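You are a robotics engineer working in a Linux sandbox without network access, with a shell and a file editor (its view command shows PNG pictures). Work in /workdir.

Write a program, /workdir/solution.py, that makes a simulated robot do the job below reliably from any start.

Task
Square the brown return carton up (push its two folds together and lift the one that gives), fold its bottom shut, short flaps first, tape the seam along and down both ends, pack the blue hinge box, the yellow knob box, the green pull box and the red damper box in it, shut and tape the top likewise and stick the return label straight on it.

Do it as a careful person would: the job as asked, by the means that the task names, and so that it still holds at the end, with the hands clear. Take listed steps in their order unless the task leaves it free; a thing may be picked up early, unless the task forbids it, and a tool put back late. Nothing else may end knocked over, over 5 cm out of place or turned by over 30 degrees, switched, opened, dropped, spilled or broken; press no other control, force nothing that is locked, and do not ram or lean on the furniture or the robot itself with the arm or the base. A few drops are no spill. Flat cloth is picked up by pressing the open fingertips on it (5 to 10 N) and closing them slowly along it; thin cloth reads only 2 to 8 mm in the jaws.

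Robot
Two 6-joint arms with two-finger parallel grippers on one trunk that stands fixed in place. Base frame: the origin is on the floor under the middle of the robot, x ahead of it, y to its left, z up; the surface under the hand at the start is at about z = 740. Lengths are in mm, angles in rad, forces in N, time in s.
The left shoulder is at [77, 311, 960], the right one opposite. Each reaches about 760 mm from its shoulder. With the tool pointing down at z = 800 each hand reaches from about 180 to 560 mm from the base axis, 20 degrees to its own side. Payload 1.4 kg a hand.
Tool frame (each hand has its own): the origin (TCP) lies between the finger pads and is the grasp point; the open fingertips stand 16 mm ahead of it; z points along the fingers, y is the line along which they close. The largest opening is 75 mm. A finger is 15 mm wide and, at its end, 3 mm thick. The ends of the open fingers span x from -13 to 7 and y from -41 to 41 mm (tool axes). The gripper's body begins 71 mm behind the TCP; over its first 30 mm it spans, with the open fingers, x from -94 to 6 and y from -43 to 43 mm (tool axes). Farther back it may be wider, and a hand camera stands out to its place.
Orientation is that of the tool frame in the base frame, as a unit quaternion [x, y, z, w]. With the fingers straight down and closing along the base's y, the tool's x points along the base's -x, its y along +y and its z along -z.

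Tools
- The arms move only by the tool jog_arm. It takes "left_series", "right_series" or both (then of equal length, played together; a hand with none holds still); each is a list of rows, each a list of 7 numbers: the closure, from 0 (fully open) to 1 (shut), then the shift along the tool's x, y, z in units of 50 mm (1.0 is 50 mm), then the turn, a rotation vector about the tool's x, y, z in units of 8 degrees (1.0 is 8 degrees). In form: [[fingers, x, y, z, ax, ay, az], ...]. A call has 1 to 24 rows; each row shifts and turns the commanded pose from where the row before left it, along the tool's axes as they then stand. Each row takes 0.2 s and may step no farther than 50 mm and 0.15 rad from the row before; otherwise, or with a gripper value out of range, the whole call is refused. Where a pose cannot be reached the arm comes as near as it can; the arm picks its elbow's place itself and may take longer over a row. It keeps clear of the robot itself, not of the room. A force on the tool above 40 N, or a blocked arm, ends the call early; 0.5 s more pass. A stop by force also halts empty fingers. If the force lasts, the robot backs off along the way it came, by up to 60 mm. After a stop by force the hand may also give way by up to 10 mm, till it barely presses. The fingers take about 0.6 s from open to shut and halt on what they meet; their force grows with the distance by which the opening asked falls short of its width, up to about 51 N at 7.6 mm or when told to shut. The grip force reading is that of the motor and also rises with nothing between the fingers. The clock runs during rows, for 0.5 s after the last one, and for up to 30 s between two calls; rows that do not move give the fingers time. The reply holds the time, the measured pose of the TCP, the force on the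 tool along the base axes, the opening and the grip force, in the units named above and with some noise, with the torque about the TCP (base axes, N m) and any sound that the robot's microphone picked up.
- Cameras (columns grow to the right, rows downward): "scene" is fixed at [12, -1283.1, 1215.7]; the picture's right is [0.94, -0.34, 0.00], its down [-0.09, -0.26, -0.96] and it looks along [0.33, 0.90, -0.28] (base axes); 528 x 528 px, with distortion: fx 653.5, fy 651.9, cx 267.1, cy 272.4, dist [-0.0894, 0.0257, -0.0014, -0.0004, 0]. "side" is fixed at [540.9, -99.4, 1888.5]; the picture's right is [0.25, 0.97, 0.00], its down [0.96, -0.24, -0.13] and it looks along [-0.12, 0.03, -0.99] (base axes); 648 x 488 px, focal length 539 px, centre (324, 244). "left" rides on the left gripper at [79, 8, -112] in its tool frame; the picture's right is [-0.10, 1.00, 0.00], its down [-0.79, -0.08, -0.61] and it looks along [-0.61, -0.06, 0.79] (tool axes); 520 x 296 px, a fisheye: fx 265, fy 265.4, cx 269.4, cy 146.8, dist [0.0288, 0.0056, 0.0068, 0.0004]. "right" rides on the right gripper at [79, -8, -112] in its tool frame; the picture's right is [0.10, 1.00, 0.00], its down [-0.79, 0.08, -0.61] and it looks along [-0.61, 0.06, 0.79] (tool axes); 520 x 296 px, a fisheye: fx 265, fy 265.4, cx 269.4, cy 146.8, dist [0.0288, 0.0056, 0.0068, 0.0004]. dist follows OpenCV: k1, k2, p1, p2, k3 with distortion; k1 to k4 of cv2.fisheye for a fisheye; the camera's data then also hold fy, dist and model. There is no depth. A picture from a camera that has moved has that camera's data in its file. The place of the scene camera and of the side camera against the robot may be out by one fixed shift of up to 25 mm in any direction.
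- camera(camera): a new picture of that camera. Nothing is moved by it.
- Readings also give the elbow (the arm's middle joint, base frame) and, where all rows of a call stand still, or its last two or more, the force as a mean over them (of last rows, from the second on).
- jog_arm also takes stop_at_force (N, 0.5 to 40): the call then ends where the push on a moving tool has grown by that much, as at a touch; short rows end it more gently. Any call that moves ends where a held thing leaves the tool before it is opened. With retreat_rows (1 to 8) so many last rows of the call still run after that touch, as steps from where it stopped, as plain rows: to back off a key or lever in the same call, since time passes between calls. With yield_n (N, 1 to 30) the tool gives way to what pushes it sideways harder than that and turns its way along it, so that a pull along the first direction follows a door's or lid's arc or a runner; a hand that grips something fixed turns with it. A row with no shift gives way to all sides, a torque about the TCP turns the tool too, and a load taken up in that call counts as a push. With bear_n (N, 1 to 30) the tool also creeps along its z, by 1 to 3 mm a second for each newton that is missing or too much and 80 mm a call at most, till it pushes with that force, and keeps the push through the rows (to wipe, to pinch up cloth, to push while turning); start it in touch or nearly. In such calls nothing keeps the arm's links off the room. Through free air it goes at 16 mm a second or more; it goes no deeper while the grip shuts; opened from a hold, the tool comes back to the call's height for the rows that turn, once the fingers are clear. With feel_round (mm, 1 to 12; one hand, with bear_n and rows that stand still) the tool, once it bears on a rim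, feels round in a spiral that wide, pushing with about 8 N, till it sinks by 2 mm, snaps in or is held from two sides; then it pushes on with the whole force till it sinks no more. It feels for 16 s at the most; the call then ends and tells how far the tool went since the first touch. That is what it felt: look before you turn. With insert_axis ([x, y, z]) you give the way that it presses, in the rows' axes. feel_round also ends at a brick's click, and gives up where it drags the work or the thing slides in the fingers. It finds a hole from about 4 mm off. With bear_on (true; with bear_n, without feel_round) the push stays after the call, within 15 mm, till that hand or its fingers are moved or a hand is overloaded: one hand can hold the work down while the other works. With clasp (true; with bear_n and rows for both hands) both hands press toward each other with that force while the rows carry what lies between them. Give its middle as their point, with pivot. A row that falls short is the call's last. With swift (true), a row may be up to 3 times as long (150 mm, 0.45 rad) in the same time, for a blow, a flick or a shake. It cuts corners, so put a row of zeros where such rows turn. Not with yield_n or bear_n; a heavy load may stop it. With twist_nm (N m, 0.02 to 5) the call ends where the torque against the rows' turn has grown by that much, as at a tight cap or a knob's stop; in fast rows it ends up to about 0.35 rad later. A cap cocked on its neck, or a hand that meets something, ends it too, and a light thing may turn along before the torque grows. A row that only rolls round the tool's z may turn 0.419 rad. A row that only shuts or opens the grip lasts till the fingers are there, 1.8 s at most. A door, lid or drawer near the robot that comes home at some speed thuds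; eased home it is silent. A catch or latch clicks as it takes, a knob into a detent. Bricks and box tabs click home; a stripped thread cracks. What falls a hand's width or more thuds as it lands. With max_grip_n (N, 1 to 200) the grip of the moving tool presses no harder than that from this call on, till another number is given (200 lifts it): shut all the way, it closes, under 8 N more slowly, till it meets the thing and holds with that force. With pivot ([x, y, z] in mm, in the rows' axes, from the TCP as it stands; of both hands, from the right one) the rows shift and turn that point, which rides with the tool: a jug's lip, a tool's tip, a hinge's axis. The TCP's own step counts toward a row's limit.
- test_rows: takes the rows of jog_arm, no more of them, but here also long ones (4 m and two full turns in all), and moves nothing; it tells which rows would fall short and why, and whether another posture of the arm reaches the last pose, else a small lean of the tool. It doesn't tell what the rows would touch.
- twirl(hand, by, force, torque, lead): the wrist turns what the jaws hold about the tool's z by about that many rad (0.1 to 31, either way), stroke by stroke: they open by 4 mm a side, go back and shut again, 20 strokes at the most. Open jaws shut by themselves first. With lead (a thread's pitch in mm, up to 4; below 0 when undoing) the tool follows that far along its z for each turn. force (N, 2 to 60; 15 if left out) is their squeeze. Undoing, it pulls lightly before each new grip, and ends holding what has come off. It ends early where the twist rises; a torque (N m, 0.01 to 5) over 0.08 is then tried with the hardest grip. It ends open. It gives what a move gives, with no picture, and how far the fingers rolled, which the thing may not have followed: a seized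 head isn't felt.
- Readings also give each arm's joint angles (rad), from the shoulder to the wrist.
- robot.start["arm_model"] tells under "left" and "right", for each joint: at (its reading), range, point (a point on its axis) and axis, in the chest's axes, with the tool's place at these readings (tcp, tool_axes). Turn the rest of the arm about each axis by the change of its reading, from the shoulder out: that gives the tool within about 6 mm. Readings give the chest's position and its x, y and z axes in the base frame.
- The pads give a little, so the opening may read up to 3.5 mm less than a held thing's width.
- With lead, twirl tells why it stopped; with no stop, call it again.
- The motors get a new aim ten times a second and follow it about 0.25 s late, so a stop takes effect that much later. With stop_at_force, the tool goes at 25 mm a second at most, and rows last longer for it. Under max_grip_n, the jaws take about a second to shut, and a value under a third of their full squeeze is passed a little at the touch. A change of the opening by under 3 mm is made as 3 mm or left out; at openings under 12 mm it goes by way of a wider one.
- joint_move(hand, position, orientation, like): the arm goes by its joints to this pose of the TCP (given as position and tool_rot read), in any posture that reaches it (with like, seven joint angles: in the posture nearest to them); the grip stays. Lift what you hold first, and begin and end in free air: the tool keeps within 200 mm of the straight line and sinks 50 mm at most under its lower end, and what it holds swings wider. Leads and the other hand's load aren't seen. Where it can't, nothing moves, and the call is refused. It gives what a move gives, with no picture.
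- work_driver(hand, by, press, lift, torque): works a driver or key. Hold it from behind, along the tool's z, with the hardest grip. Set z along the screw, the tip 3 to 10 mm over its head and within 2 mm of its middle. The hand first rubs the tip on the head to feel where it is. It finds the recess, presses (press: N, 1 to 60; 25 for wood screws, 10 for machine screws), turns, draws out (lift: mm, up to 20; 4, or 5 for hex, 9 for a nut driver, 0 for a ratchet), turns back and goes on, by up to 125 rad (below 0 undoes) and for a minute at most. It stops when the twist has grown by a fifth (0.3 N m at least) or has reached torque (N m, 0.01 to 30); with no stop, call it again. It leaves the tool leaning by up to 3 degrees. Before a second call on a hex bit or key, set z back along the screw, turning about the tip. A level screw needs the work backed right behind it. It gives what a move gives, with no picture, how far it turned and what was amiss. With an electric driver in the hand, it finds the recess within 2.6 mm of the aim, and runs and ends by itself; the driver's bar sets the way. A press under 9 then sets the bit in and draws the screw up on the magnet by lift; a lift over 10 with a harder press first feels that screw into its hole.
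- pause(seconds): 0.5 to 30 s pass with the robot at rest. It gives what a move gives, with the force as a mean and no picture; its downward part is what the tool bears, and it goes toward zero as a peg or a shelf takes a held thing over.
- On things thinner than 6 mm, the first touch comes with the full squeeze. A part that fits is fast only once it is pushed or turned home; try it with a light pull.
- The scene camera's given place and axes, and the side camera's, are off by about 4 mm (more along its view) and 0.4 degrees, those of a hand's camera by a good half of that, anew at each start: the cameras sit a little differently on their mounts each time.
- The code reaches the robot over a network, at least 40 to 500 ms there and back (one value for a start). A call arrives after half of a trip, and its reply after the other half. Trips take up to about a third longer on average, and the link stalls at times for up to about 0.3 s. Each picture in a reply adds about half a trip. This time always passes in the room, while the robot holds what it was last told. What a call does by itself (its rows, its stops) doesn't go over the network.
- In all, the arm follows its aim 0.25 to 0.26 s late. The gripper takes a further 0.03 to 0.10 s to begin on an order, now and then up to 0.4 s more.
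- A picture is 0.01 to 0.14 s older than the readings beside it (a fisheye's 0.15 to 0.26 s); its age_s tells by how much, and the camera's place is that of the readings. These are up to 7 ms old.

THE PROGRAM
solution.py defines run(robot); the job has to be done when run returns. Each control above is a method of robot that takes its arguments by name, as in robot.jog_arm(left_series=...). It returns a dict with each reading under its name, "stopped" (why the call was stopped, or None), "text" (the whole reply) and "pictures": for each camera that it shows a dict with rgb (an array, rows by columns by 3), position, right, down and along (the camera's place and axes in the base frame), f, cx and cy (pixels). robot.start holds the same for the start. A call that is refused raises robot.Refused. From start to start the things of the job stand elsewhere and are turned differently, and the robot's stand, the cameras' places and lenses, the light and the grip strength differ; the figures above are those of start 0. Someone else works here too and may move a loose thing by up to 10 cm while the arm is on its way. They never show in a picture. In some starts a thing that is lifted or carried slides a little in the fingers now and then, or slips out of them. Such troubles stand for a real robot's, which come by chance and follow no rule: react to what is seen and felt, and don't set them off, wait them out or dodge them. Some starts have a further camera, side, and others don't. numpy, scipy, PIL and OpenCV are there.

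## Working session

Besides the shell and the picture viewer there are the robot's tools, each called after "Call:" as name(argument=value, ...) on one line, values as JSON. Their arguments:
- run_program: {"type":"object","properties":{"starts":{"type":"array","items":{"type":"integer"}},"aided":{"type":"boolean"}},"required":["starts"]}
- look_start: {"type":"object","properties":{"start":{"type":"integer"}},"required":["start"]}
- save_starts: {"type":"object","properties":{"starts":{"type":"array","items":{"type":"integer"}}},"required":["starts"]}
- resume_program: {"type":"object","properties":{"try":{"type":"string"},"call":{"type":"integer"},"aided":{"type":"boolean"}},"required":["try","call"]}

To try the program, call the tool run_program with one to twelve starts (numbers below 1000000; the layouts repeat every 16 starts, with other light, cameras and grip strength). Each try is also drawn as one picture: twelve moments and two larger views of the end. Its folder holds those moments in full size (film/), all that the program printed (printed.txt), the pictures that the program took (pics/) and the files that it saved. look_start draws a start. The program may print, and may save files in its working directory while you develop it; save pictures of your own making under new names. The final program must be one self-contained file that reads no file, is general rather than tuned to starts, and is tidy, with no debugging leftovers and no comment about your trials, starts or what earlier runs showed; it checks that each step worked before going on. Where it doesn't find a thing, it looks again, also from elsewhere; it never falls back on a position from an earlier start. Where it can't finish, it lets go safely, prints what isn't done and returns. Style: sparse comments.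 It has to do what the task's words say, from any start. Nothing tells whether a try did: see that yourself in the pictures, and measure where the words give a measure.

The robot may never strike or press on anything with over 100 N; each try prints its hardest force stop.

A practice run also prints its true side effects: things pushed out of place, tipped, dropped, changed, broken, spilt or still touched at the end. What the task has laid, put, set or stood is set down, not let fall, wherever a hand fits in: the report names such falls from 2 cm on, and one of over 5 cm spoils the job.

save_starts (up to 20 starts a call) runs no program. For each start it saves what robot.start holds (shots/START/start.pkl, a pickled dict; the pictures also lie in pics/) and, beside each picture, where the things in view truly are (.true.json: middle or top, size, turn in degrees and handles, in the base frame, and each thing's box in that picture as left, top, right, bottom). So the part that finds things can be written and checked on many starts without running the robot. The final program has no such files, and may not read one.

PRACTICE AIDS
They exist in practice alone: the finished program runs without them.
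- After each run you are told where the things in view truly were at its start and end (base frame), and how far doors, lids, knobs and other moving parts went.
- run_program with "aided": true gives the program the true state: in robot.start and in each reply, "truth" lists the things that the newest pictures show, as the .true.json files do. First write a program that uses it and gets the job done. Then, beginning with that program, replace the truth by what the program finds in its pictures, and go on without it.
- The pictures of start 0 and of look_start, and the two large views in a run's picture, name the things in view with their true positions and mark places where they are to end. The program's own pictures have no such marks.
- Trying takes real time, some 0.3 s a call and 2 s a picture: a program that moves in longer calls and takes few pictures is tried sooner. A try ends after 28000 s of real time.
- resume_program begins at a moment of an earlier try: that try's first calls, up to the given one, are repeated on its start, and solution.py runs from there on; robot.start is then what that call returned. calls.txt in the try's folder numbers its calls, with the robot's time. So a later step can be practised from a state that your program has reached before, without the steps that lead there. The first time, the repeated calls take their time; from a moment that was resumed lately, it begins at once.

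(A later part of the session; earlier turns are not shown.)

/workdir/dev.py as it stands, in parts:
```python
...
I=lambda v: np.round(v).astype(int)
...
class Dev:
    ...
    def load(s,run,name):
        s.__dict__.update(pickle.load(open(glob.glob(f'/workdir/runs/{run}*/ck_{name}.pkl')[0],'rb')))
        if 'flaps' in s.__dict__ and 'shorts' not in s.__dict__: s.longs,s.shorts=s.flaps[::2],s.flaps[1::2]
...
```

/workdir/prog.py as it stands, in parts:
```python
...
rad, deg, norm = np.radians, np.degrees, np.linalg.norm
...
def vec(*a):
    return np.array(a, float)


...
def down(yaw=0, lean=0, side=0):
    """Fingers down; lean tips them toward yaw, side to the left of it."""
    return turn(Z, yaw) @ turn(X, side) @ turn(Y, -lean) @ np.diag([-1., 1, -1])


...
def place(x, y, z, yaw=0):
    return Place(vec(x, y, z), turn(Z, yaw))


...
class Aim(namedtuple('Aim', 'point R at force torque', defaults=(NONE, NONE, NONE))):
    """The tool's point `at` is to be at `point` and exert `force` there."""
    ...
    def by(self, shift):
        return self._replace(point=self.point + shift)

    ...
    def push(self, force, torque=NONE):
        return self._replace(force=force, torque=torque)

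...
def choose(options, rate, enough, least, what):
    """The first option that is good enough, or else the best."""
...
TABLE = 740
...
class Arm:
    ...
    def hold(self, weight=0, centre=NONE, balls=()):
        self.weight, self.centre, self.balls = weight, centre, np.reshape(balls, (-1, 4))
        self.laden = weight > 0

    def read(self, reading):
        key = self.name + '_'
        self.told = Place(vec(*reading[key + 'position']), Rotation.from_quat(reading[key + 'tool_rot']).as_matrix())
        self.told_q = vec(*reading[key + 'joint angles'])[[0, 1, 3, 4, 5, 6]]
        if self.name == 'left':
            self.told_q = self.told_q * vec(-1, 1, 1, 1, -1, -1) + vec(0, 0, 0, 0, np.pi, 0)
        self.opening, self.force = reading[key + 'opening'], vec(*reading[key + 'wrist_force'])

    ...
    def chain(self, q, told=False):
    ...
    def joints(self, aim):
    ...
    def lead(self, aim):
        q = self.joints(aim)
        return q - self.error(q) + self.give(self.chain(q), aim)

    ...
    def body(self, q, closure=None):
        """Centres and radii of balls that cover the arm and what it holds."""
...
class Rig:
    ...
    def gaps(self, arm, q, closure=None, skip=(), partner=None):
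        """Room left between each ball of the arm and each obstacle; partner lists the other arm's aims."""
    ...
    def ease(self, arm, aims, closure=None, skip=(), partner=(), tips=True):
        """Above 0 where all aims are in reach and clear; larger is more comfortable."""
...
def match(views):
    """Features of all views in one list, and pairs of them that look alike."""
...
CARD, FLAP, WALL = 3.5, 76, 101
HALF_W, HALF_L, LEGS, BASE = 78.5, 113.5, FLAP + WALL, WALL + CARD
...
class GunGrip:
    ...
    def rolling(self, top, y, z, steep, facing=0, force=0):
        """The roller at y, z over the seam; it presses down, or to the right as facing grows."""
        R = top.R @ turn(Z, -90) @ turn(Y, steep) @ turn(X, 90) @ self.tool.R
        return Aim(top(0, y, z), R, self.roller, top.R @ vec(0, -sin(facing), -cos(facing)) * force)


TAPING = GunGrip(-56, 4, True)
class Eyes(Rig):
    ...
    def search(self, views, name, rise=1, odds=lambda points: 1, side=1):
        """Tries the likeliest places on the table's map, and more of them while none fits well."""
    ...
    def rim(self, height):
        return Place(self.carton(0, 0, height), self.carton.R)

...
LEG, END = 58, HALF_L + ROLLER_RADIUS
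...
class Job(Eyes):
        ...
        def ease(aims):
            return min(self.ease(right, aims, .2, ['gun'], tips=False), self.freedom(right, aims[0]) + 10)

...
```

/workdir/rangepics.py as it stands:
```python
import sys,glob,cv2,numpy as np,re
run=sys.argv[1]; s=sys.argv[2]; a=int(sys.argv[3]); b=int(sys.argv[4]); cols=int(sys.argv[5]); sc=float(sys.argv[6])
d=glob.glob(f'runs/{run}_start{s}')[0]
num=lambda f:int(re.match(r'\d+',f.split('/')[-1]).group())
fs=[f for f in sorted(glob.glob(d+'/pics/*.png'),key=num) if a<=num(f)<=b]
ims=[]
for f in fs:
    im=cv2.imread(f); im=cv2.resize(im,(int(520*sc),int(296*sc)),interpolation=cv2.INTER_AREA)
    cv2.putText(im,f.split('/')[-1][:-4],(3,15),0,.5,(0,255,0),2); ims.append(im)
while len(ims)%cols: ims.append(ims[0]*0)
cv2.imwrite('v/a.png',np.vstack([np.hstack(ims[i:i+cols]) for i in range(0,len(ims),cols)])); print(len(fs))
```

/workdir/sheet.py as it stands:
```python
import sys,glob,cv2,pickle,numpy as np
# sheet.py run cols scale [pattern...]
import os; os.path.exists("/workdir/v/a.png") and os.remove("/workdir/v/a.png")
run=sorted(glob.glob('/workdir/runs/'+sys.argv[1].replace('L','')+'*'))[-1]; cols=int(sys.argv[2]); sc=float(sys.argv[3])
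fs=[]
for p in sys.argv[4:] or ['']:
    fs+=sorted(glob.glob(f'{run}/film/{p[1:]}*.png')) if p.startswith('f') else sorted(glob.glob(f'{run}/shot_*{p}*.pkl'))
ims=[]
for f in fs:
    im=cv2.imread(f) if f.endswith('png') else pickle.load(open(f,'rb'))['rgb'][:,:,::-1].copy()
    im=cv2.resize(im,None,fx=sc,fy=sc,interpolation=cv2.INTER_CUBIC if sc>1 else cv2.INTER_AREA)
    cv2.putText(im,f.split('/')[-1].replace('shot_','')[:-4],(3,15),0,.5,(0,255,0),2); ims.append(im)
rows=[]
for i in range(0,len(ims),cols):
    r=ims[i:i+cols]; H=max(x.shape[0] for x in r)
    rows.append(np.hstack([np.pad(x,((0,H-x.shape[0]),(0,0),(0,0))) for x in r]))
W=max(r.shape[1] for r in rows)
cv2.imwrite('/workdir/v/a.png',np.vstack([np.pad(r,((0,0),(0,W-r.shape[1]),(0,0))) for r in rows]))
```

```bash
cd /workdir && cat aid.py | head -60; cat mk.py; cat mm; cat > t53.py <<'E'
import sys,glob,pickle,re
sys.path.insert(0,'/workdir')
from dev import *
def motors(arm,aim): return Aim(*arm.chain(arm.lead(aim),True)[:2])
for d in sorted(glob.glob('runs/13[36]_*')):
    if not os.path.exists(d+'/ck_taped.pkl'): continue
    s=Job.__new__(Job); s.__dict__.update(pickle.load(open(d+'/ck_taped.pkl','rb'))); s.note=lambda *a:None
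    left,right=s.arms; right.hold(*TAPING.load); right.closure=1; s.room.pop('gun',None)
    top=s.rim(LEGS+CARD)
    def way(steep,f=0): return [TAPING.rolling(top, END, z, steep,90,f) for z in (-20, -LEG)]
    low = choose(range(0, 26, 5), lambda steep: s.ease(right, way(steep), skip=['carton']), 3, -8, 'x')
    out=[]
    for y,yaw in product((10,-10,-30),(-20,-5)):
        a=Aim(top(18, y, 0), down(yaw, 32, -12), vec(3, 2, 16))
        g=s.ease(left,[a,a.by(30*Z)],1,['carton'],way(low))
        q=np.array([left.joints(motors(left,b)) for b in (a.push(-11*Z),a,a.by(30*Z))])
        G=s.gaps(left,q,1,['carton'],[motors(right,b) for b in way(low)+way(low,7)])[...,-4:].min()
        out.append('%3.0f/%3.0f'%(g,G))
    print(d[-3:],int(d[-3:])%16,I(top.p[:2]),low,' | '.join(out),I(deg(left.offset)),I(deg(right.offset)))
E
python3 t53.py; grep -h "out of reach" runs/13[36]_*/log.txt | cut -c1-200 | head -20
```

```text
from dev import *
STEPS='survey parked square stood short long taped cleared tipped open blue yellow green red short2 long2 taped2 freed gun label rest'.split()
class Aid(Dev,Job):
    def work(s,first='survey',last=None):
        for n,(_,*f) in list(zip(STEPS,s.steps()))[STEPS.index(first):STEPS.index(last)+1 if last else None]:
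            s.attempt(*f)
            if n=='survey': s.align()
            s.save(n)
import glob,sys
src=''.join(open(f).read() for f in sorted(glob.glob('/workdir/src/[a-y]_*.py')))
open('/workdir/prog.py','w').write(src+'\nI=lambda v: np.round(v).astype(int)\n')
#!/bin/bash
# mm first last layouts...
export OMP_NUM_THREADS=1 OPENBLAS_NUM_THREADS=1; a=$1; b=$2; shift 2; cd /workdir
echo $@ | tr ' ' '\n' | xargs -P2 -I{} sh -c "timeout 280 python3 mock.py $a $b {} > v/m{} 2>&1"; for l in $@; do cat v/m$l; done | sed 's/  */ /g; s/\[ /[/g'
101 5 [445 -93] 0  51/-25 |  52/-13 |  43/ -8 |  39/  2 |   9/  2 | -104/-10 [-1  0  0 -3 -1  5] [ 0  0  0  0  3 -1]
102 6 [435 -86] 0  54/ -6 |  55/  3 |  49/ 11 |  51/ 20 |  37/ 18 |  30/ 14 [1 0 0 0 3 3] [-1  0  0 -1 -2 -2]
103 7 [441 -90] 0  51/ -0 |  52/ 10 |  47/ 12 |  48/ 22 |  35/ 28 |  27/ 31 [ 0  1  0  6  0 -1] [ 0  0  0 -2  0  2]
104 8 [447 -87] 0  63/-15 |  64/ -6 |  48/ -1 |  45/  8 |  21/ 16 |  12/ 11 [ 0  0 -1 -2 -1  2] [ 0  0  0 -1  0 -4]
105 9 [440 -68] 0  37/ -6 |  38/  2 |  32/  9 |  34/ 17 |  27/ 26 |  29/ 29 [0 0 0 3 1 2] [ 0  0  0 -2 -2 -3]
107 11 [439 -84] 0  53/  4 |  55/  8 |  49/ 20 |  50/ 23 |  30/  8 |  23/ -1 [1 0 0 3 2 0] [-1  1  0  2 -2 -3]
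108 12 [441 -92] 0  58/ -3 |  60/  5 |  53/ 11 |  49/ 20 |  29/ 21 |  21/ 16 [ 0  0  0  1 -2  0] [ 0  1  0  2  1 -5]
109 13 [439 -88] 0  50/ -6 |  51/  3 |  45/ 10 |  46/ 16 |  36/ 25 |  28/ 22 [1 0 0 4 2 2] [0 0 0 1 0 3]
110 14 [444 -83] 0  51/-12 |  52/ -4 |  46/  4 |  47/ 13 |  28/ 15 |  21/ 10 [ 0  0  0  2  0 -1] [0 0 0 1 0 1]
111 15 [439 -86] 0  56/ -3 |  58/ -0 |  50/  8 |  46/ 14 |  22/ -2 |  13/-12 [ 0  0 -1  2  0 -2] [0 0 0 5 0 3]
112 0 [433 -94] 0  56/-11 |  57/ -5 |  49/  6 |  45/ 12 |  22/  6 |  12/-11 [-1  0  0 -1 -2  1] [ 0  0  0  4  2 -1]
125 13 [438 -89] 0  59/ -3 |  61/  4 |  55/ 10 |  54/ 18 |  37/ 27 |  29/ 26 [1 0 0 4 2 2] [0 0 0 0 0 3]
126 14 [443 -90] 0  33/-10 |  34/ -5 |  26/  4 |  27/  8 |  17/ -1 |   4/ -9 [ 0  0  0  3  0 -1] [0 0 0 1 0 1]
127 15 [426 -79] 0  43/ -3 |  45/ -1 |  39/  9 |  40/ 14 |  34/ 10 |  35/ 14 [ 0  0  0  2  0 -1] [0 0 0 5 0 3]
128 0 [442 -86] 0  52/-12 |  54/ -9 |  47/  4 |  44/  8 |  19/ -3 |  10/-11 [-1  0  0 -1 -2  1] [ 0  0  0  4  2 -2]
129 1 [436 -93] 0  37/-10 |  38/  3 |  32/  7 |  32/ 15 |  25/ 22 |  26/ 20 [ 0  0  0  2  0 -1] [ 0  0  0 -4 -1 -2]
130 2 [437 -88] 0  48/-12 |  50/  0 |  43/  4 |  45/ 12 |  38/ 19 |  37/ 26 [ 0  0  0  3 -2  0] [ 1  1  0 -1  1  0]
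131 3 [442 -88] 0  57/ -5 |  59/  3 |  53/ 11 |  50/ 20 |  29/ 18 |  21/ 13 [0 0 0 2 1 3] [ 0  1  0  1 -1 -2]
132 4 [443 -66] 0  49/ -5 |  51/  3 |  46/ 10 |  47/ 20 |  42/ 25 |  43/ 32 [1 0 0 4 2 0] [ 0  0  0  0 -2  1]
133 5 [445 -84] 0  56/-24 |  58/-11 |  52/ -7 |  51/  3 |  29/ 10 |  23/ 14 [-1  0  0 -3 -1  4] [ 0  0  0  0  3 -1]
134 6 [444 -90] 0  57/ -8 |  58/  0 |  48/ 10 |  44/ 18 |  21/ 12 |  11/  6 [1 0 0 0 3 3] [-1  0  0 -1 -2 -2]
135 7 [432 -83] 0  49/  4 |  51/ 13 |  45/ 15 |  47/ 26 |  42/ 31 |  43/ 41 [0 1 0 6 0 0] [ 1  0  0 -2  0  2]
136 8 [439 -89] 0  56/-13 |  57/ -5 |  51/  1 |  48/ 10 |  27/ 18 |  18/ 11 [ 0  0  0 -2 -1  2] [ 0  0  0 -1  0 -4]
[1437 2727s]  right hand out of reach, approached as far as the arm can: row 5 (row 5: the arm would meet the robot's body; short by 4.0 mm and 0.017 rad)
[1439 2729s]  right hand out of reach, approached as far as the arm can: row 1 (row 1: the arm would meet the robot's body; short by 7.0 mm and 0.017 rad)
[1441 2731s]  right hand out of reach, approached as far as the arm can: row 1 (row 1: the arm would meet the robot's body; short by 7.0 mm and 0.017 rad)
[435 809s]  left hand out of reach, approached as far as the arm can: row 1 (row 1: the arm would meet the other arm; short by 23.0 mm and 0.07 rad)
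[436 810s]  left hand out of reach, approached as far as the arm can: row 1 (row 1: the arm would meet the other arm; short by 32.0 mm and 0.087 rad)
[439 811s]  left hand out of reach, approached as far as the arm can: row 1 (row 1: the arm would meet the other arm; short by 33.0 mm and 0.105 rad)
[440 812s]  left hand out of reach, approached as far as the arm can: row 1 (row 1: the arm would meet the other arm; short by 25.0 mm and 0.07 rad)
[1214 2306s]  right hand out of reach, approached as far as the arm can: row 1 (row 1: the arm would meet the robot's body; short by 13.0 mm and 0.052 rad)
[1161 2007s]  right hand out of reach, approached as far as the arm can: row 1 (row 1: the arm can't take that pose from this posture; short by 0.0 mm and 0.052 rad)
```

```bash
cd /workdir && grep -l "meet the other arm" runs/1[0-3]*/log.txt; f=$(grep -l "meet the other arm" runs/13[36]*/log.txt | head -1); grep -n "^\[4[23][0-9] \|^\[44[0-9] " $f | cut -c1-170 | sed 's/  */ /g' | head -24; ls runs/137_start143/pics | grep png | sort -n | awk -F_ '$1>380 && $1<850' | tr '\n' ' '; python3 - <<'E'
import cv2,numpy as np,glob,re
d='/workdir/runs/137_start143/pics/'
num=lambda f:int(re.match(r'\d+',f.split('/')[-1]).group())
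fs=[f for f in sorted(glob.glob(d+'*.png'),key=num) if 375<=num(f)<=850]
E
python3 sheet.py 2>&1 | tail -1; python3 rangepics.py 137 143 465 530 5 .6
```

```text
runs/107_start63/log.txt
runs/136_start127/log.txt
80:[425 795s] roller [ -1 130 1] [130 0 15 90 0] [ 0.7 -0.4 -0.8] [0. 0. 0.]
81:[430 800s] roller [ -1 130 -22] [130 -20 0 90 0] [ 0.7 -0. -0.5] [0. 0. 0.]
82:[430 800s] hold [18. 10. 0.] [ 44 -35 -83]
83:[435 809s] left hand out of reach, approached as far as the arm can: row 1 (row 1: the arm would meet the other arm; short by 23.0 mm and 0.07 rad)
84:[436 810s] left hand out of reach, approached as far as the arm can: row 1 (row 1: the arm would meet the other arm; short by 32.0 mm and 0.087 rad)
85:[436 810s] hold l [441 -75 917] miss [ 4 -2 4] [-1 -1 0] F [ 0 -1 8] o 0
86:[437 810s] carton [356 -98 866] yaw -83 tilt 90 | bb 90 bt 2 fb 90 lb 95 lw 91 rb 94 rw 91 | red tape gun [393 176 954] -82.9 91
87:[439 811s] left hand out of reach, approached as far as the arm can: row 1 (row 1: the arm would meet the other arm; short by 33.0 mm and 0.105 rad)
88:[440 812s] left hand out of reach, approached as far as the arm can: row 1 (row 1: the arm would meet the other arm; short by 25.0 mm and 0.07 rad)
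89:[442 815s] heard: rip
90:[446 819s] heard: rip
381_right.png 384_right.png 388_right.png 391_right.png 394_right.png 397_right.png 403_right.png 407_right.png 492_left.png 495_left.png 499_left.png 503_right.png 506_right.png 509_right.png 512_right.png 515_right.png 518_right.png 521_right.png 525_right.png 531_right.png 535_right.png 622_left.png 625_left.png 628_left.png 633_right.png 636_right.png 639_right.png 642_right.png 645_right.png 648_right.png 651_right.png 654_right.png 660_right.png 665_right.png 748_left.png 752_left.png 755_left.png 759_right.png 762_right.png 765_right.png 769_left.png 772_left.png 775_left.png 778_left.png 782_right.png 785_right.png 788_right.png 792_right.png 805_left.png 808_left.png 811_left.png 815_right.png 818_right.png 821_right.png 826_left.png 829_left.png 832_left.png 835_left.png 839_right.png 842_right.png 845_right.png 848_right.png IndexError: list index out of range
11
```

View /workdir/v/a.png

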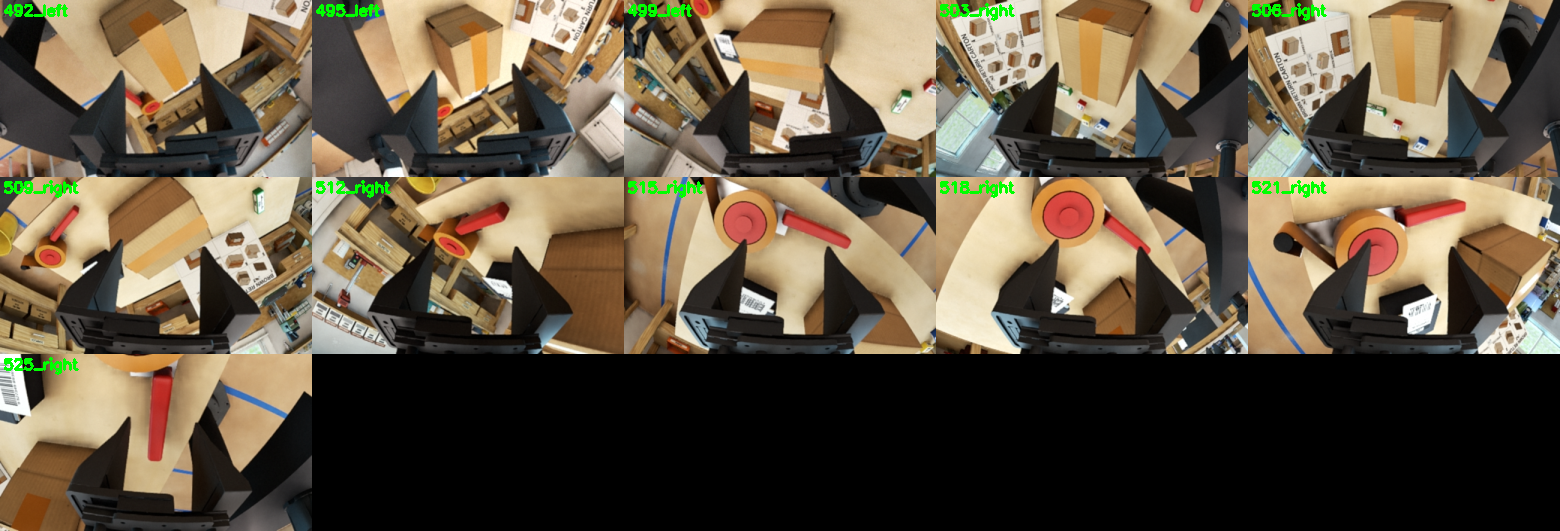

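```bash
cd /workdir && cat > t53.py <<'E'
import sys,glob,pickle,re
sys.path.insert(0,'/workdir')
from dev import *
def motors(arm,aim): return Aim(*arm.chain(arm.lead(aim),True)[:2])
def load(d,ck,h):
    s=Job.__new__(Job); s.__dict__.update(pickle.load(open(d+f'/ck_{ck}.pkl','rb'))); s.note=lambda *a:None
    L=open(d+'/log.txt').read().split('\n'); i=[i for i,l in enumerate(L) if '] hold [' in l][0 if ck=='taped' else -1]
    x=np.array(re.search(r'shell \[([^\]]*)',[l for l in L[:i] if ' shell ' in l][-1])[1].split(),float)
    s.carton=place(x[0],x[1],TABLE,x[2]); s.right.hold(*TAPING.load); s.right.closure=1; s.room.pop('gun',None)
    return s,s.rim(h+CARD),any('other arm' in l for l in L[i:i+12])
if __name__=='__main__':
  for d in sorted(glob.glob('runs/13[36]_*'))+['runs/107_start63']:
    if not os.path.exists(d+'/ck_taped.pkl'): continue
    s,top,bad=load(d,'taped',LEGS); left,right=s.arms
    a=Aim(top(18, 10, 0), down(-20, 32, -12), vec(3, 2, 16),-9*Z); b=TAPING.rolling(top, END+5, -20, 0)
    ql,qr=left.joints(motors(left,a)),right.joints(motors(right,b))
    (cl,rl),(cr,rr)=left.body(ql,1),right.body(qr,1); G=cdist(cl,cr)-rl[:,None]-rr
    o=np.argsort(G,axis=None)[:4]
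    print(d[-3:],int(d.split('start')[1])%16,I(top.p[:2]),round(top.yaw),'BAD' if bad else '   ',[(*map(int,np.unravel_index(k,G.shape)),round(G.flat[k])) for k in o],I(deg(left.lead(a))),I(deg(right.lead(b))),I(left.base))
E
python3 t53.py | sed 's/  */ /g;s/, /,/g'
```

```text
101 5 [441 -88] 7 [(22,41,19),(22,43,19),(22,42,28),(1,9,28)] [-41 44 66 50 89 -28] [ 72 69 56 -40 149 -90] [ 60 300 960]
102 6 [433 -83] 5 [(22,41,34),(22,43,37),(22,42,40),(0,9,42)] [-43 41 70 46 85 -28] [ 72 76 42 -32 155 -89] [ 60 300 960]
103 7 [437 -91] 5 [(22,43,37),(22,41,42),(22,42,48),(25,41,49)] [-44 40 70 40 87 -25] [ 70 75 45 -33 151 -94] [ 60 300 960]
104 8 [443 -88] 6 [(22,41,23),(22,43,32),(22,42,36),(25,41,36)] [-41 43 67 49 89 -26] [ 72 72 51 -38 152 -88] [ 60 300 960]
105 9 [438 -66] 9 [(0,9,32),(22,41,34),(22,43,40),(1,9,43)] [-41 37 76 41 88 -25] [ 73 75 44 -33 152 -89] [ 60 300 960]
107 11 [437 -83] 6 [(1,9,32),(0,9,39),(22,41,41),(0,7,41)] [-42 42 69 44 87 -24] [ 72 73 45 -36 155 -87] [ 60 300 960]
108 12 [438 -91] 5 [(22,41,36),(1,9,40),(22,43,45),(0,9,48)] [-42 42 68 44 89 -25] [ 71 72 51 -40 151 -87] [ 60 300 960]
109 13 [438 -89] 7 [(22,43,31),(22,41,36),(1,9,36),(22,42,38)] [-43 41 69 43 85 -27] [ 72 71 52 -40 150 -95] [ 60 300 960]
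110 14 [441 -83] 6 [(22,43,30),(22,41,30),(22,42,33),(1,9,37)] [-42 42 68 44 88 -23] [ 71 74 45 -36 152 -92] [ 60 300 960]
111 15 [435 -85] 5 [(1,9,28),(22,42,32),(22,41,33),(22,43,35)] [-42 43 67 45 87 -23] [ 73 75 44 -39 153 -94] [ 60 300 960]
112 0 [426 -91] 5 [(1,9,24),(22,41,28),(0,9,32),(22,43,34)] [-42 42 69 47 89 -26] [ 73 70 55 -44 152 -90] [ 60 300 960]
125 13 [434 -90] 5 [(22,43,32),(22,41,38),(22,42,40),(1,9,45)] [-44 41 70 42 85 -28] [ 71 74 47 -37 152 -95] [ 60 300 960]
126 14 [440 -87] 8 [(1,9,24),(0,9,31),(22,43,31),(22,41,31)] [-42 43 67 44 88 -23] [ 72 69 55 -41 151 -92] [ 60 300 960]
127 15 [429 -89] 7 BAD [(1,9,16),(0,9,19),(22,42,32),(22,41,33)] [-43 42 69 45 87 -23] [ 74 69 56 -45 153 -94] [ 60 300 960]
128 0 [439 -85] 7 [(1,9,17),(22,41,25),(0,9,30),(22,42,31)] [-40 44 66 48 90 -25] [ 73 69 56 -44 150 -90] [ 60 300 960]
129 1 [432 -86] 7 [(22,41,33),(22,43,33),(22,42,41),(0,9,42)] [-44 39 72 43 87 -25] [ 72 72 50 -34 152 -90] [ 60 300 960]
130 2 [433 -87] 6 [(22,43,29),(22,41,31),(22,42,39),(25,41,39)] [-43 40 72 42 90 -25] [ 71 72 51 -37 150 -92] [ 60 300 960]
131 3 [437 -85] 5 [(22,41,34),(22,43,40),(1,9,41),(22,42,42)] [-42 41 69 43 87 -28] [ 72 74 45 -36 154 -89] [ 60 300 960]
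132 4 [438 -67] 7 [(22,43,36),(22,41,36),(22,42,37),(0,9,38)] [-42 37 75 40 86 -24] [ 73 80 32 -29 154 -93] [ 60 300 960]
133 5 [442 -84] 6 [(22,41,20),(22,43,20),(25,41,28),(22,42,30)] [-40 43 68 49 89 -28] [ 71 72 50 -37 149 -90] [ 60 300 960]
134 6 [437 -89] 6 [(22,41,32),(1,9,35),(22,43,36),(0,9,36)] [-43 43 68 47 85 -28] [ 72 72 50 -37 154 -90] [ 60 300 960]
135 7 [429 -82] 4 [(22,43,40),(22,41,44),(25,41,51),(22,42,51)] [-44 37 74 39 87 -26] [ 70 81 32 -27 152 -93] [ 60 300 960]
136 8 [438 -88] 5 [(22,41,25),(22,43,33),(22,42,37),(25,41,38)] [-41 43 67 49 89 -27] [ 72 73 49 -36 153 -88] [ 60 300 960]
```

```bash
cd /workdir && cat > t54.py <<'E'
from t53 import *
S=[load(f'runs/136_start{n}','taped',LEGS) for n in (127,128,126,129,133)]
def ev(s,top,x,y,yaw,lean,side,low=0):
    left,right=s.arms
    a=Aim(top(x, y, 0), down(yaw, lean, side), vec(3, 2, 16)); way=[TAPING.rolling(top, END+5, -20, low),TAPING.rolling(top, END, -20, low,90,7),TAPING.rolling(top, END, -LEG, low,90,7)]
    g=s.ease(left,[a,a.by(30*Z)],1,['carton'],way)
    G=99
    for b in way:
        (cl,rl),(cr,rr)=left.body(left.joints(motors(left,a.push(-11*Z-.5*b.force))),1),right.body(right.joints(motors(right,b)),1)
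        G=min(G,(cdist(cl,cr)-rl[:,None]-rr)[:,:34].min())
    return '%3.0f/%3.0f'%(g,G)
for o in [(18,10,-20,32,-12),(18,25,-20,32,-12),(18,-5,-20,32,-12),(5,10,-20,32,-12),(30,10,-20,32,-12),(18,10,-35,32,-12),(18,10,-5,32,-12),(18,10,-20,40,-12),(18,10,-20,24,-12),(18,10,-20,32,-20),(18,10,-20,32,-4),(18,10,-20,32,-12,5),(18,10,-20,32,-12,10)]:
    print(o,' | '.join(ev(s,top,*o) for s,top,_ in S))
for dx,dy,dyaw in ((8,0,0),(0,-10,0),(0,10,0),(0,0,-2)):
    print('carton',dx,dy,dyaw,' | '.join(ev(s,place(*(top.p+(dx,dy,0)),top.yaw+dyaw),18,10,-20,32,-12) for s,top,_ in S))
E
python3 t54.py; grep -h "tape spot" runs/136_*/log.txt | cut -d']' -f2- | head -24 | tr '\n' ';'; grep -n "def stand_at" -A28 src/h_job.py | cut -d- -f2-
```

```text
(18, 10, -20, 32, -12)  44/ 15 |  55/ 16 |  40/ 22 |  38/ 42 |  59/ 37
(18, 25, -20, 32, -12)  48/ 18 |  58/ 20 |  44/ 26 |  41/ 40 |  63/ 34
(18, -5, -20, 32, -12)  41/ 12 |  51/ 12 |  36/ 19 |  34/ 40 |  56/ 34
(5, 10, -20, 32, -12)  49/ 21 |  59/ 23 |  45/ 29 |  42/ 45 |  64/ 44
(30, 10, -20, 32, -12)  40/  9 |  50/  9 |  36/ 16 |  33/ 38 |  55/ 30
(18, 10, -35, 32, -12)  40/  8 |  50/  8 |  35/ 15 |  33/ 29 |  55/ 22
(18, 10, -5, 32, -12)  46/ 18 |  57/ 20 |  42/ 26 |  39/ 44 |  61/ 41
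(18, 10, -20, 40, -12)  56/ 28 |  65/ 33 |  52/ 39 |  48/ 50 |  65/ 46
(18, 10, -20, 24, -12)  21/ -3 |   7/ -5 |  15/  4 |  21/ 29 |  17/ 17
(18, 10, -20, 32, -20)  47/ 15 |  57/ 16 |  43/ 24 |  40/ 42 |  60/ 37
(18, 10, -20, 32, -4)  41/ 14 |  51/ 15 |  37/ 22 |  35/ 42 |  55/ 37
(18, 10, -20, 32, -12, 5)  38/  1 |  49/  3 |  34/  9 |  30/ 32 |  53/ 24
(18, 10, -20, 32, -12, 10)  30/-11 |  37/ -7 |  25/ -1 |  27/ 21 |  43/ 14
carton 8 0 0  49/ 15 |  59/ 16 |  44/ 23 |  42/ 47 |  64/ 38
carton 0 -10 0  42/  9 |  52/ 10 |  38/ 17 |  35/ 40 |  57/ 32
carton 0 10 0  47/ 20 |  58/ 21 |  43/ 28 |  40/ 44 |  62/ 42
carton 0 0 -2  56/ 24 |  66/ 26 |  51/ 33 |  49/ 54 |  71/ 48
 tape spot [437 -85 740] 6.000000000000001 32 40; tape spot [449 -85 740] 7.0 10 1; tape spot [437 -85 740] 6.000000000000001 33 32; tape spot [443 -85 740] 6.000000000000001 11 10; tape spot [437 -85 740] 6.000000000000001 33 30; tape spot [443 -85 740] 6.000000000000001 12 -7; tape spot [443 -85 740] 6.000000000000001 12 17; tape spot [437 -85 740] 6.000000000000001 33 36; tape spot [443 -85 740] 6.000000000000001 12 7; tape spot [437 -85 740] 6.000000000000001 32 33; tape spot [449 -85 740] 7.0 10 3; tape spot [437 -85 740] 6.000000000000001 33 35; tape spot [443 -85 740] 6.000000000000001 10 11; tape spot [437 -85 740] 6.000000000000001 33 37; tape spot [443 -85 740] 6.000000000000001 11 5; tape spot [437 -65 740] 8.0 18 32; tape spot [455 -73 740] 9.999999999999998 1 -6; tape spot [437 -85 740] 6.000000000000001 33 41; tape spot [443 -85 740] 6.000000000000001 12 5; tape spot [437 -85 740] 6.000000000000001 33 37; tape spot [443 -85 740] 6.000000000000001 11 1; tape spot [437 -85 740] 6.000000000000001 32 31; tape spot [455 -85 740] 8.0 9 -4; tape spot [437 -85 740] 6.000000000000001 32 39;291:    def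 stand_at(self, goal, height, slack=1, suits=lambda spot: True):
        """Sees to it that the carton stands close to goal."""
        for tries in range(4):
            off = np.r_[goal.local(self.carton.p)[:2], self.carton.yaw - goal.yaw]
            self.note('off', off)
            if (np.abs(off) < slack * vec(12, 15, 2.5)).all() and suits(self.carton):
                break
            self.shift(goal, height, tries)
            self.find_carton(Stance(height, False, [self.shorts.mean()], [self.longs.mean()]))
        if norm(goal.p - self.carton.p) > 40:
            raise Trouble('the carton does not slide into place')

    # flaps

    def fold_short(self, height):
        """Bends the short flaps far enough in for them to stay level; the left one may meet the contents."""
        self.stand_at(self.tape_spot, height, 1.5)
        rim, most = self.rim(height), {self.left: 152 if height == LEGS else 100, self.right: 152}

        def pusher(arm, angle, off=0, force=0):
            hinge = flap(rim, LEFT if arm is self.left else RIGHT, angle)
            lean, early = np.interp(angle, (0, 100, 150), (50, 35, 26)), np.interp(angle, (25, 95), (1, 0))
            R = rim.R @ turn(Y, -30 * early) @ down(-90 * arm.sign, lean) @ turn(Z, -90 * early * arm.sign)
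            return Aim(hinge(CARD + off + 2 * cos(angle), 0, 60), R, TIP, -force * hinge.R[:, 0])

        for arm in self.arms:
            self.travel(arm, pusher(arm, 0, 45), 1)
        self.move({arm: [pusher(arm, 0, 8)] for arm in self.arms}, step=15)
        self.move({arm: [pusher(arm, min(a, most[arm]), 0, np.interp(a, (0, 20, 130, 150), (0, 3, 3, 5)))
```

```bash
cd /workdir && sed -n 14,176p src/a_geom.py | grep -v "^$" | sed -n 1,118p; cat sol_aid.py; cat ed.py; sed -n 1,200p mock.py | head -70
```

```text
X, Y, Z = np.eye(3)
NONE = np.zeros(3)
rad, deg, norm = np.radians, np.degrees, np.linalg.norm
class Trouble(Exception):
    """A step did not go as planned."""
class Miss(Trouble):
    """The hand does not have the thing that it should."""
# ---------------------------------------------------------------- geometry
def vec(*a):
    return np.array(a, float)
def unit(v):
    return v / (norm(v, axis=-1, keepdims=True) + 1e-12)
def sin(a):
    return np.sin(rad(a))
def cos(a):
    return np.cos(rad(a))
def wrap(a, period=360):
    return (a + period / 2) % period - period / 2
def heading(v):
    return deg(np.arctan2(v[1], v[0]))
def spin(v):
    return Rotation.from_rotvec(v).as_matrix()
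def turn(axis, angle):
    return spin(axis * rad(angle))
def rotvec(R):
    return Rotation.from_matrix(R).as_rotvec()
def frame(z, x):
    z = unit(z)
    x = unit(x - z * (z @ x))
    return np.c_[x, np.cross(z, x), z]
def down(yaw=0, lean=0, side=0):
    """Fingers down; lean tips them toward yaw, side to the left of it."""
    return turn(Z, yaw) @ turn(X, side) @ turn(Y, -lean) @ np.diag([-1., 1, -1])
class Place(namedtuple('Place', 'p R')):
    """A frame; calling it turns own coordinates into base coordinates."""
    def __call__(self, *a):
        return self.p + np.asarray(a[0] if len(a) == 1 else a, float) @ self.R.T
    def local(self, points):
        return (points - self.p) @ self.R
    def block(self, low, high):
        low, high = vec(*low), vec(*high)
        return Place(self((low + high) / 2), self.R), (high - low) / 2
    @property
    def yaw(self):
        return heading(self.R[:, 0])
def place(x, y, z, yaw=0):
    return Place(vec(x, y, z), turn(Z, yaw))
def distance(points, block):
    middle, half = block
    d = np.abs(middle.local(points)) - half
    return norm(np.maximum(d, 0), axis=-1) + np.minimum(d.max(-1), 0)
class Aim(namedtuple('Aim', 'point R at force torque', defaults=(NONE, NONE, NONE))):
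    """The tool's point `at` is to be at `point` and exert `force` there."""
    @property
    def tcp(self):
        return self.point - self.R @ self.at
    def by(self, shift):
        return self._replace(point=self.point + shift)
    def back(self, way):
        return self.by(-way * self.R[:, 2])
    def carried(self, old, new):
        return self._replace(point=new(old.local(self.point)), R=new.R @ old.R.T @ self.R)
    def push(self, force, torque=NONE):
        return self._replace(force=force, torque=torque)
    def about(self, at):
        lever = self.R @ (self.at - at)
        return Aim(self.point - lever, self.R, at, self.force, self.torque + np.cross(lever, self.force) / 1000)
def between(a, b, step, swing, n=0):
    a = a.about(b.at)
    r = rotvec(b.R @ a.R.T)
    n = n or int(max(norm(b.point - a.point) / step, deg(norm(r)) / swing, norm(b.force - a.force) / 2) - 1e-6) + 1
    return [Aim(a.point + t * (b.point - a.point), spin(t * r) @ a.R, b.at, a.force + t * (b.force - a.force),
                a.torque + t * (b.torque - a.torque)) for t in np.arange(1, n + 1) / n]
def shortest(nodes, scale, clear):
    """A way from the first node to the second; scale turns their units into checked steps."""
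    cost = cdist(nodes * scale, nodes * scale) + 2
    queue, reached = [(0, 0, [0, 0])], set()
    for _ in range(4000):
        if not queue:
            break
        _, length, path = heappop(queue)
        a, b = path[-2:]
        if b in reached or not clear(np.linspace(nodes[a], nodes[b], int(cost[a, b]))).all():
            continue
        if b == 1:
            return nodes[path[1:]]
        reached.add(b)
        for c in set(range(len(nodes))) - reached:
            heappush(queue, (length + cost[b, c] + cost[c, 1], length + cost[b, c], path + [c]))
    return None
def ramp(*rows, step):
    """Rows filled in so that no column changes by more than its step."""
    rows = vec(*rows)
    return [row for a, b in zip(rows, rows[1:])
            for row in np.linspace(a, b, int(np.max(np.abs(b - a) / step) - 1e-6) + 2)[1:]]
def choose(options, rate, enough, least, what):
    """The first option that is good enough, or else the best."""
    best, mark = None, least
    for option in options:
        value = rate(option)
        if value >= enough:
            return option
        if value > mark:
            best, mark = option, value
    if best is None:
        raise Trouble(f'no room or reach {what}')
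    return best
import sys; sys.path.insert(0,'/workdir')
from aid import *
def main(b): b.take(b.robot.start); b.work()
def run(robot): guard(Aid(robot),main)
def sub(p,*pairs):
    p='/workdir/'+(p if '.' in p else f'src/{p}.py'); s=open(p).read()
    for a,b in zip(pairs[::2],pairs[1::2]):
        if s.count(a)!=1: print('!!! FAILED',p,a[:70],s.count(a)); continue
        s=s.replace(a,b)
    open(p,'w').write(s)
"""Kinematic stand-in: runs the job on believed places, reports reach and collision trouble."""
from aid import *
import inspect,t7
class Mock(Aid):
    t=0; verbose=1
    def __init__(s,lay):
        r=t7.R(); r.start=pickle.load(open('shots/0/start.pkl','rb')); super().__init__(r); s.bad=[]
        fs=[f for f in sorted(glob.glob('runs/*/ck_survey.pkl')) if int(f.split('start')[1].split('/')[0])%16==lay]; f=f'v/ck{lay}.pkl'
        if not fs and not os.path.exists(f):
            arms,V,T,s0=pickle.load(open(f'runs/077_start{lay+16}/survey.pkl','rb'))
            for v in V: v.past_arms=v.free
            s.arms=s.left,s.right=arms; s.room['unseen']=[]; s.take_stock(V); pickle.dump({k:v for k,v in s.__dict__.items() if k!='robot'},open(f,'wb'))
        s.__dict__.update(pickle.load(open(fs[-1] if fs else f,'rb'))); s.T={}
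    def note(s,*a):
        if s.verbose>1 or a[0] in os.environ.get('N','').split(','): print('  ',*a)
    def st(s,*a,**k): pass
    tell=save=dump=look=st
    def check_stayed(s,n,*a): return s.places[n]
    def hub(s): return np.ones(3,bool)
    def seize_gun(s,*g): s.right.opening=22; return super().seize_gun(*g)
    def call(s,c,**a): s.t+=a.get('seconds',.3); return {}
    def flag(s,m):
        fr=[f for f in inspect.stack() if f.function not in ('flag','play','move','go','follow','grip','settle','roll','press','travel','route','rest')][0]
        m=f'{fr.function}:{fr.lineno} {m}'
        if m not in s.bad[-3:]: s.bad.append(m); s.verbose and print('  ',m)
    def play(s,paths,**o):
        n=max(map(len,paths.values())); s.t+=.2*n+.8*(n//24+1); worst={}
        for i in range(n):
            for arm,p in paths.items():
                a=arm.aim=p[min(i,len(p)-1)]; arm.aim_q=q=arm.joints(a); arm.told_q=q-arm.error(q); arm.told=Place(*arm.chain(arm.told_q,True)[:2]); arm.sent=arm.told
            for arm in paths:
                q=arm.aim_q; names=[k for k,b in s.room.items() for _ in b]+['shoulder','other']; g=s.gaps(arm,q); g[FINGER_ENDS]+=8
                if len(arm.balls): g[-len(arm.balls):,names.index('table')]+=40
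                vals={'reach':(arm.leeway(q)-1,I(deg(q)))}
                for k in set(names)-{'carton','work',*([s.busy] if hasattr(s,'busy') else [])}: c=g[:,[n_==k for n_ in names]]; vals[k]=(c.min()-{'robot':4,'other':15}.get(k,0),c.min(1).argmin())
                for k,v in vals.items():
                    if v[0]<worst.get((arm.name,k),(-.5,))[0]: worst[arm.name,k]=v
        if worst: s.flag(' '.join(f'{a[0]}/{k} {v[0]:.0f} {v[1]}' for (a,k),v in worst.items()))
    def route(s,arm,goal,skip):
        names=[k for k,b in s.room.items() if k not in skip for _ in b]+['shoulder','other']
        g=s.gaps(arm,np.array([arm.q,goal]),skip=skip)
        for e in (0,1):
            for j,k in enumerate(names):
                if g[e,:,j].min()<float(os.environ.get("G",0)): s.flag(f'travel {arm.name} {("starts","ends")[e]} in {k} {g[e,:,j].min():.0f} ball {g[e,:,j].argmin()}')
        return super().route(arm,goal,skip)
    def find(s,n,*arms): s.busy=n; s.each(arms,lambda arm:s.circle(arm,s.places[n].p,2)); return s.places[n]
    lift_wall=lambda s,f,A,force: s.go(s.right,*[s.lifter(f,a,force=force) for a in A],step=8)
    def find_carton(s,st,*o):
        s.each(s.arms,lambda arm:s.circle(arm,s.carton(0,0,80),2,370,480,40)); s.shear=0; s.stance=st; s.longs,s.shorts=vec(*[st.longs[0]]*2),vec(*[st.shorts[0]]*2); s.views=[]
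        s.carton_lies(s.carton,st.height) if st.lying else s.carton_stands(s.carton,st.height,FLAP*cos(min(st.longs[0],st.shorts[0]))+4)
    def tape_shown(s,h): return 1
    box_inside=lambda s,*a: True
    def box_slide(s,name,*a):
        done=s.__dict__.setdefault('slid',set())
        if name in done: return 0
        done.add(name); return s.random.choice([-1,1])*s.random.uniform(.25,.49)*BOXES[name][0]
    def attempt(s,f,d=None): f()
    def pin_flat(s,*f):
        with suppress(Miss): super().pin_flat(*f)
    def find_label(s,v,spot,droop=0): return spot
    def pinch_flap(s,*a):
        r=super().pinch_flap(*a); r[0].opening=3; return r
    def take_box(s,n,*a): s.left.opening=BOXES[n][1]; return super().take_box(n,*a)
    def rake(s,n,b):
        super().rake(n,b); s.enter(n,Place(s.left.aim.point*(1,1,0)+b.p*Z-40*unit((b.p-s.left.base)*(1,1,0)),b.R))
if __name__=='__main__':
    for lay in map(int,sys.argv[3:]):
        print('layout',lay); m=Mock(lay); m.verbose=int(os.environ.get('V',1))
        try: m.work(sys.argv[1],sys.argv[2])
        except Trouble as e: print('   TROUBLE',e,[f.name for f in traceback.extract_tb(sys.exc_info()[2])][2:5])
```

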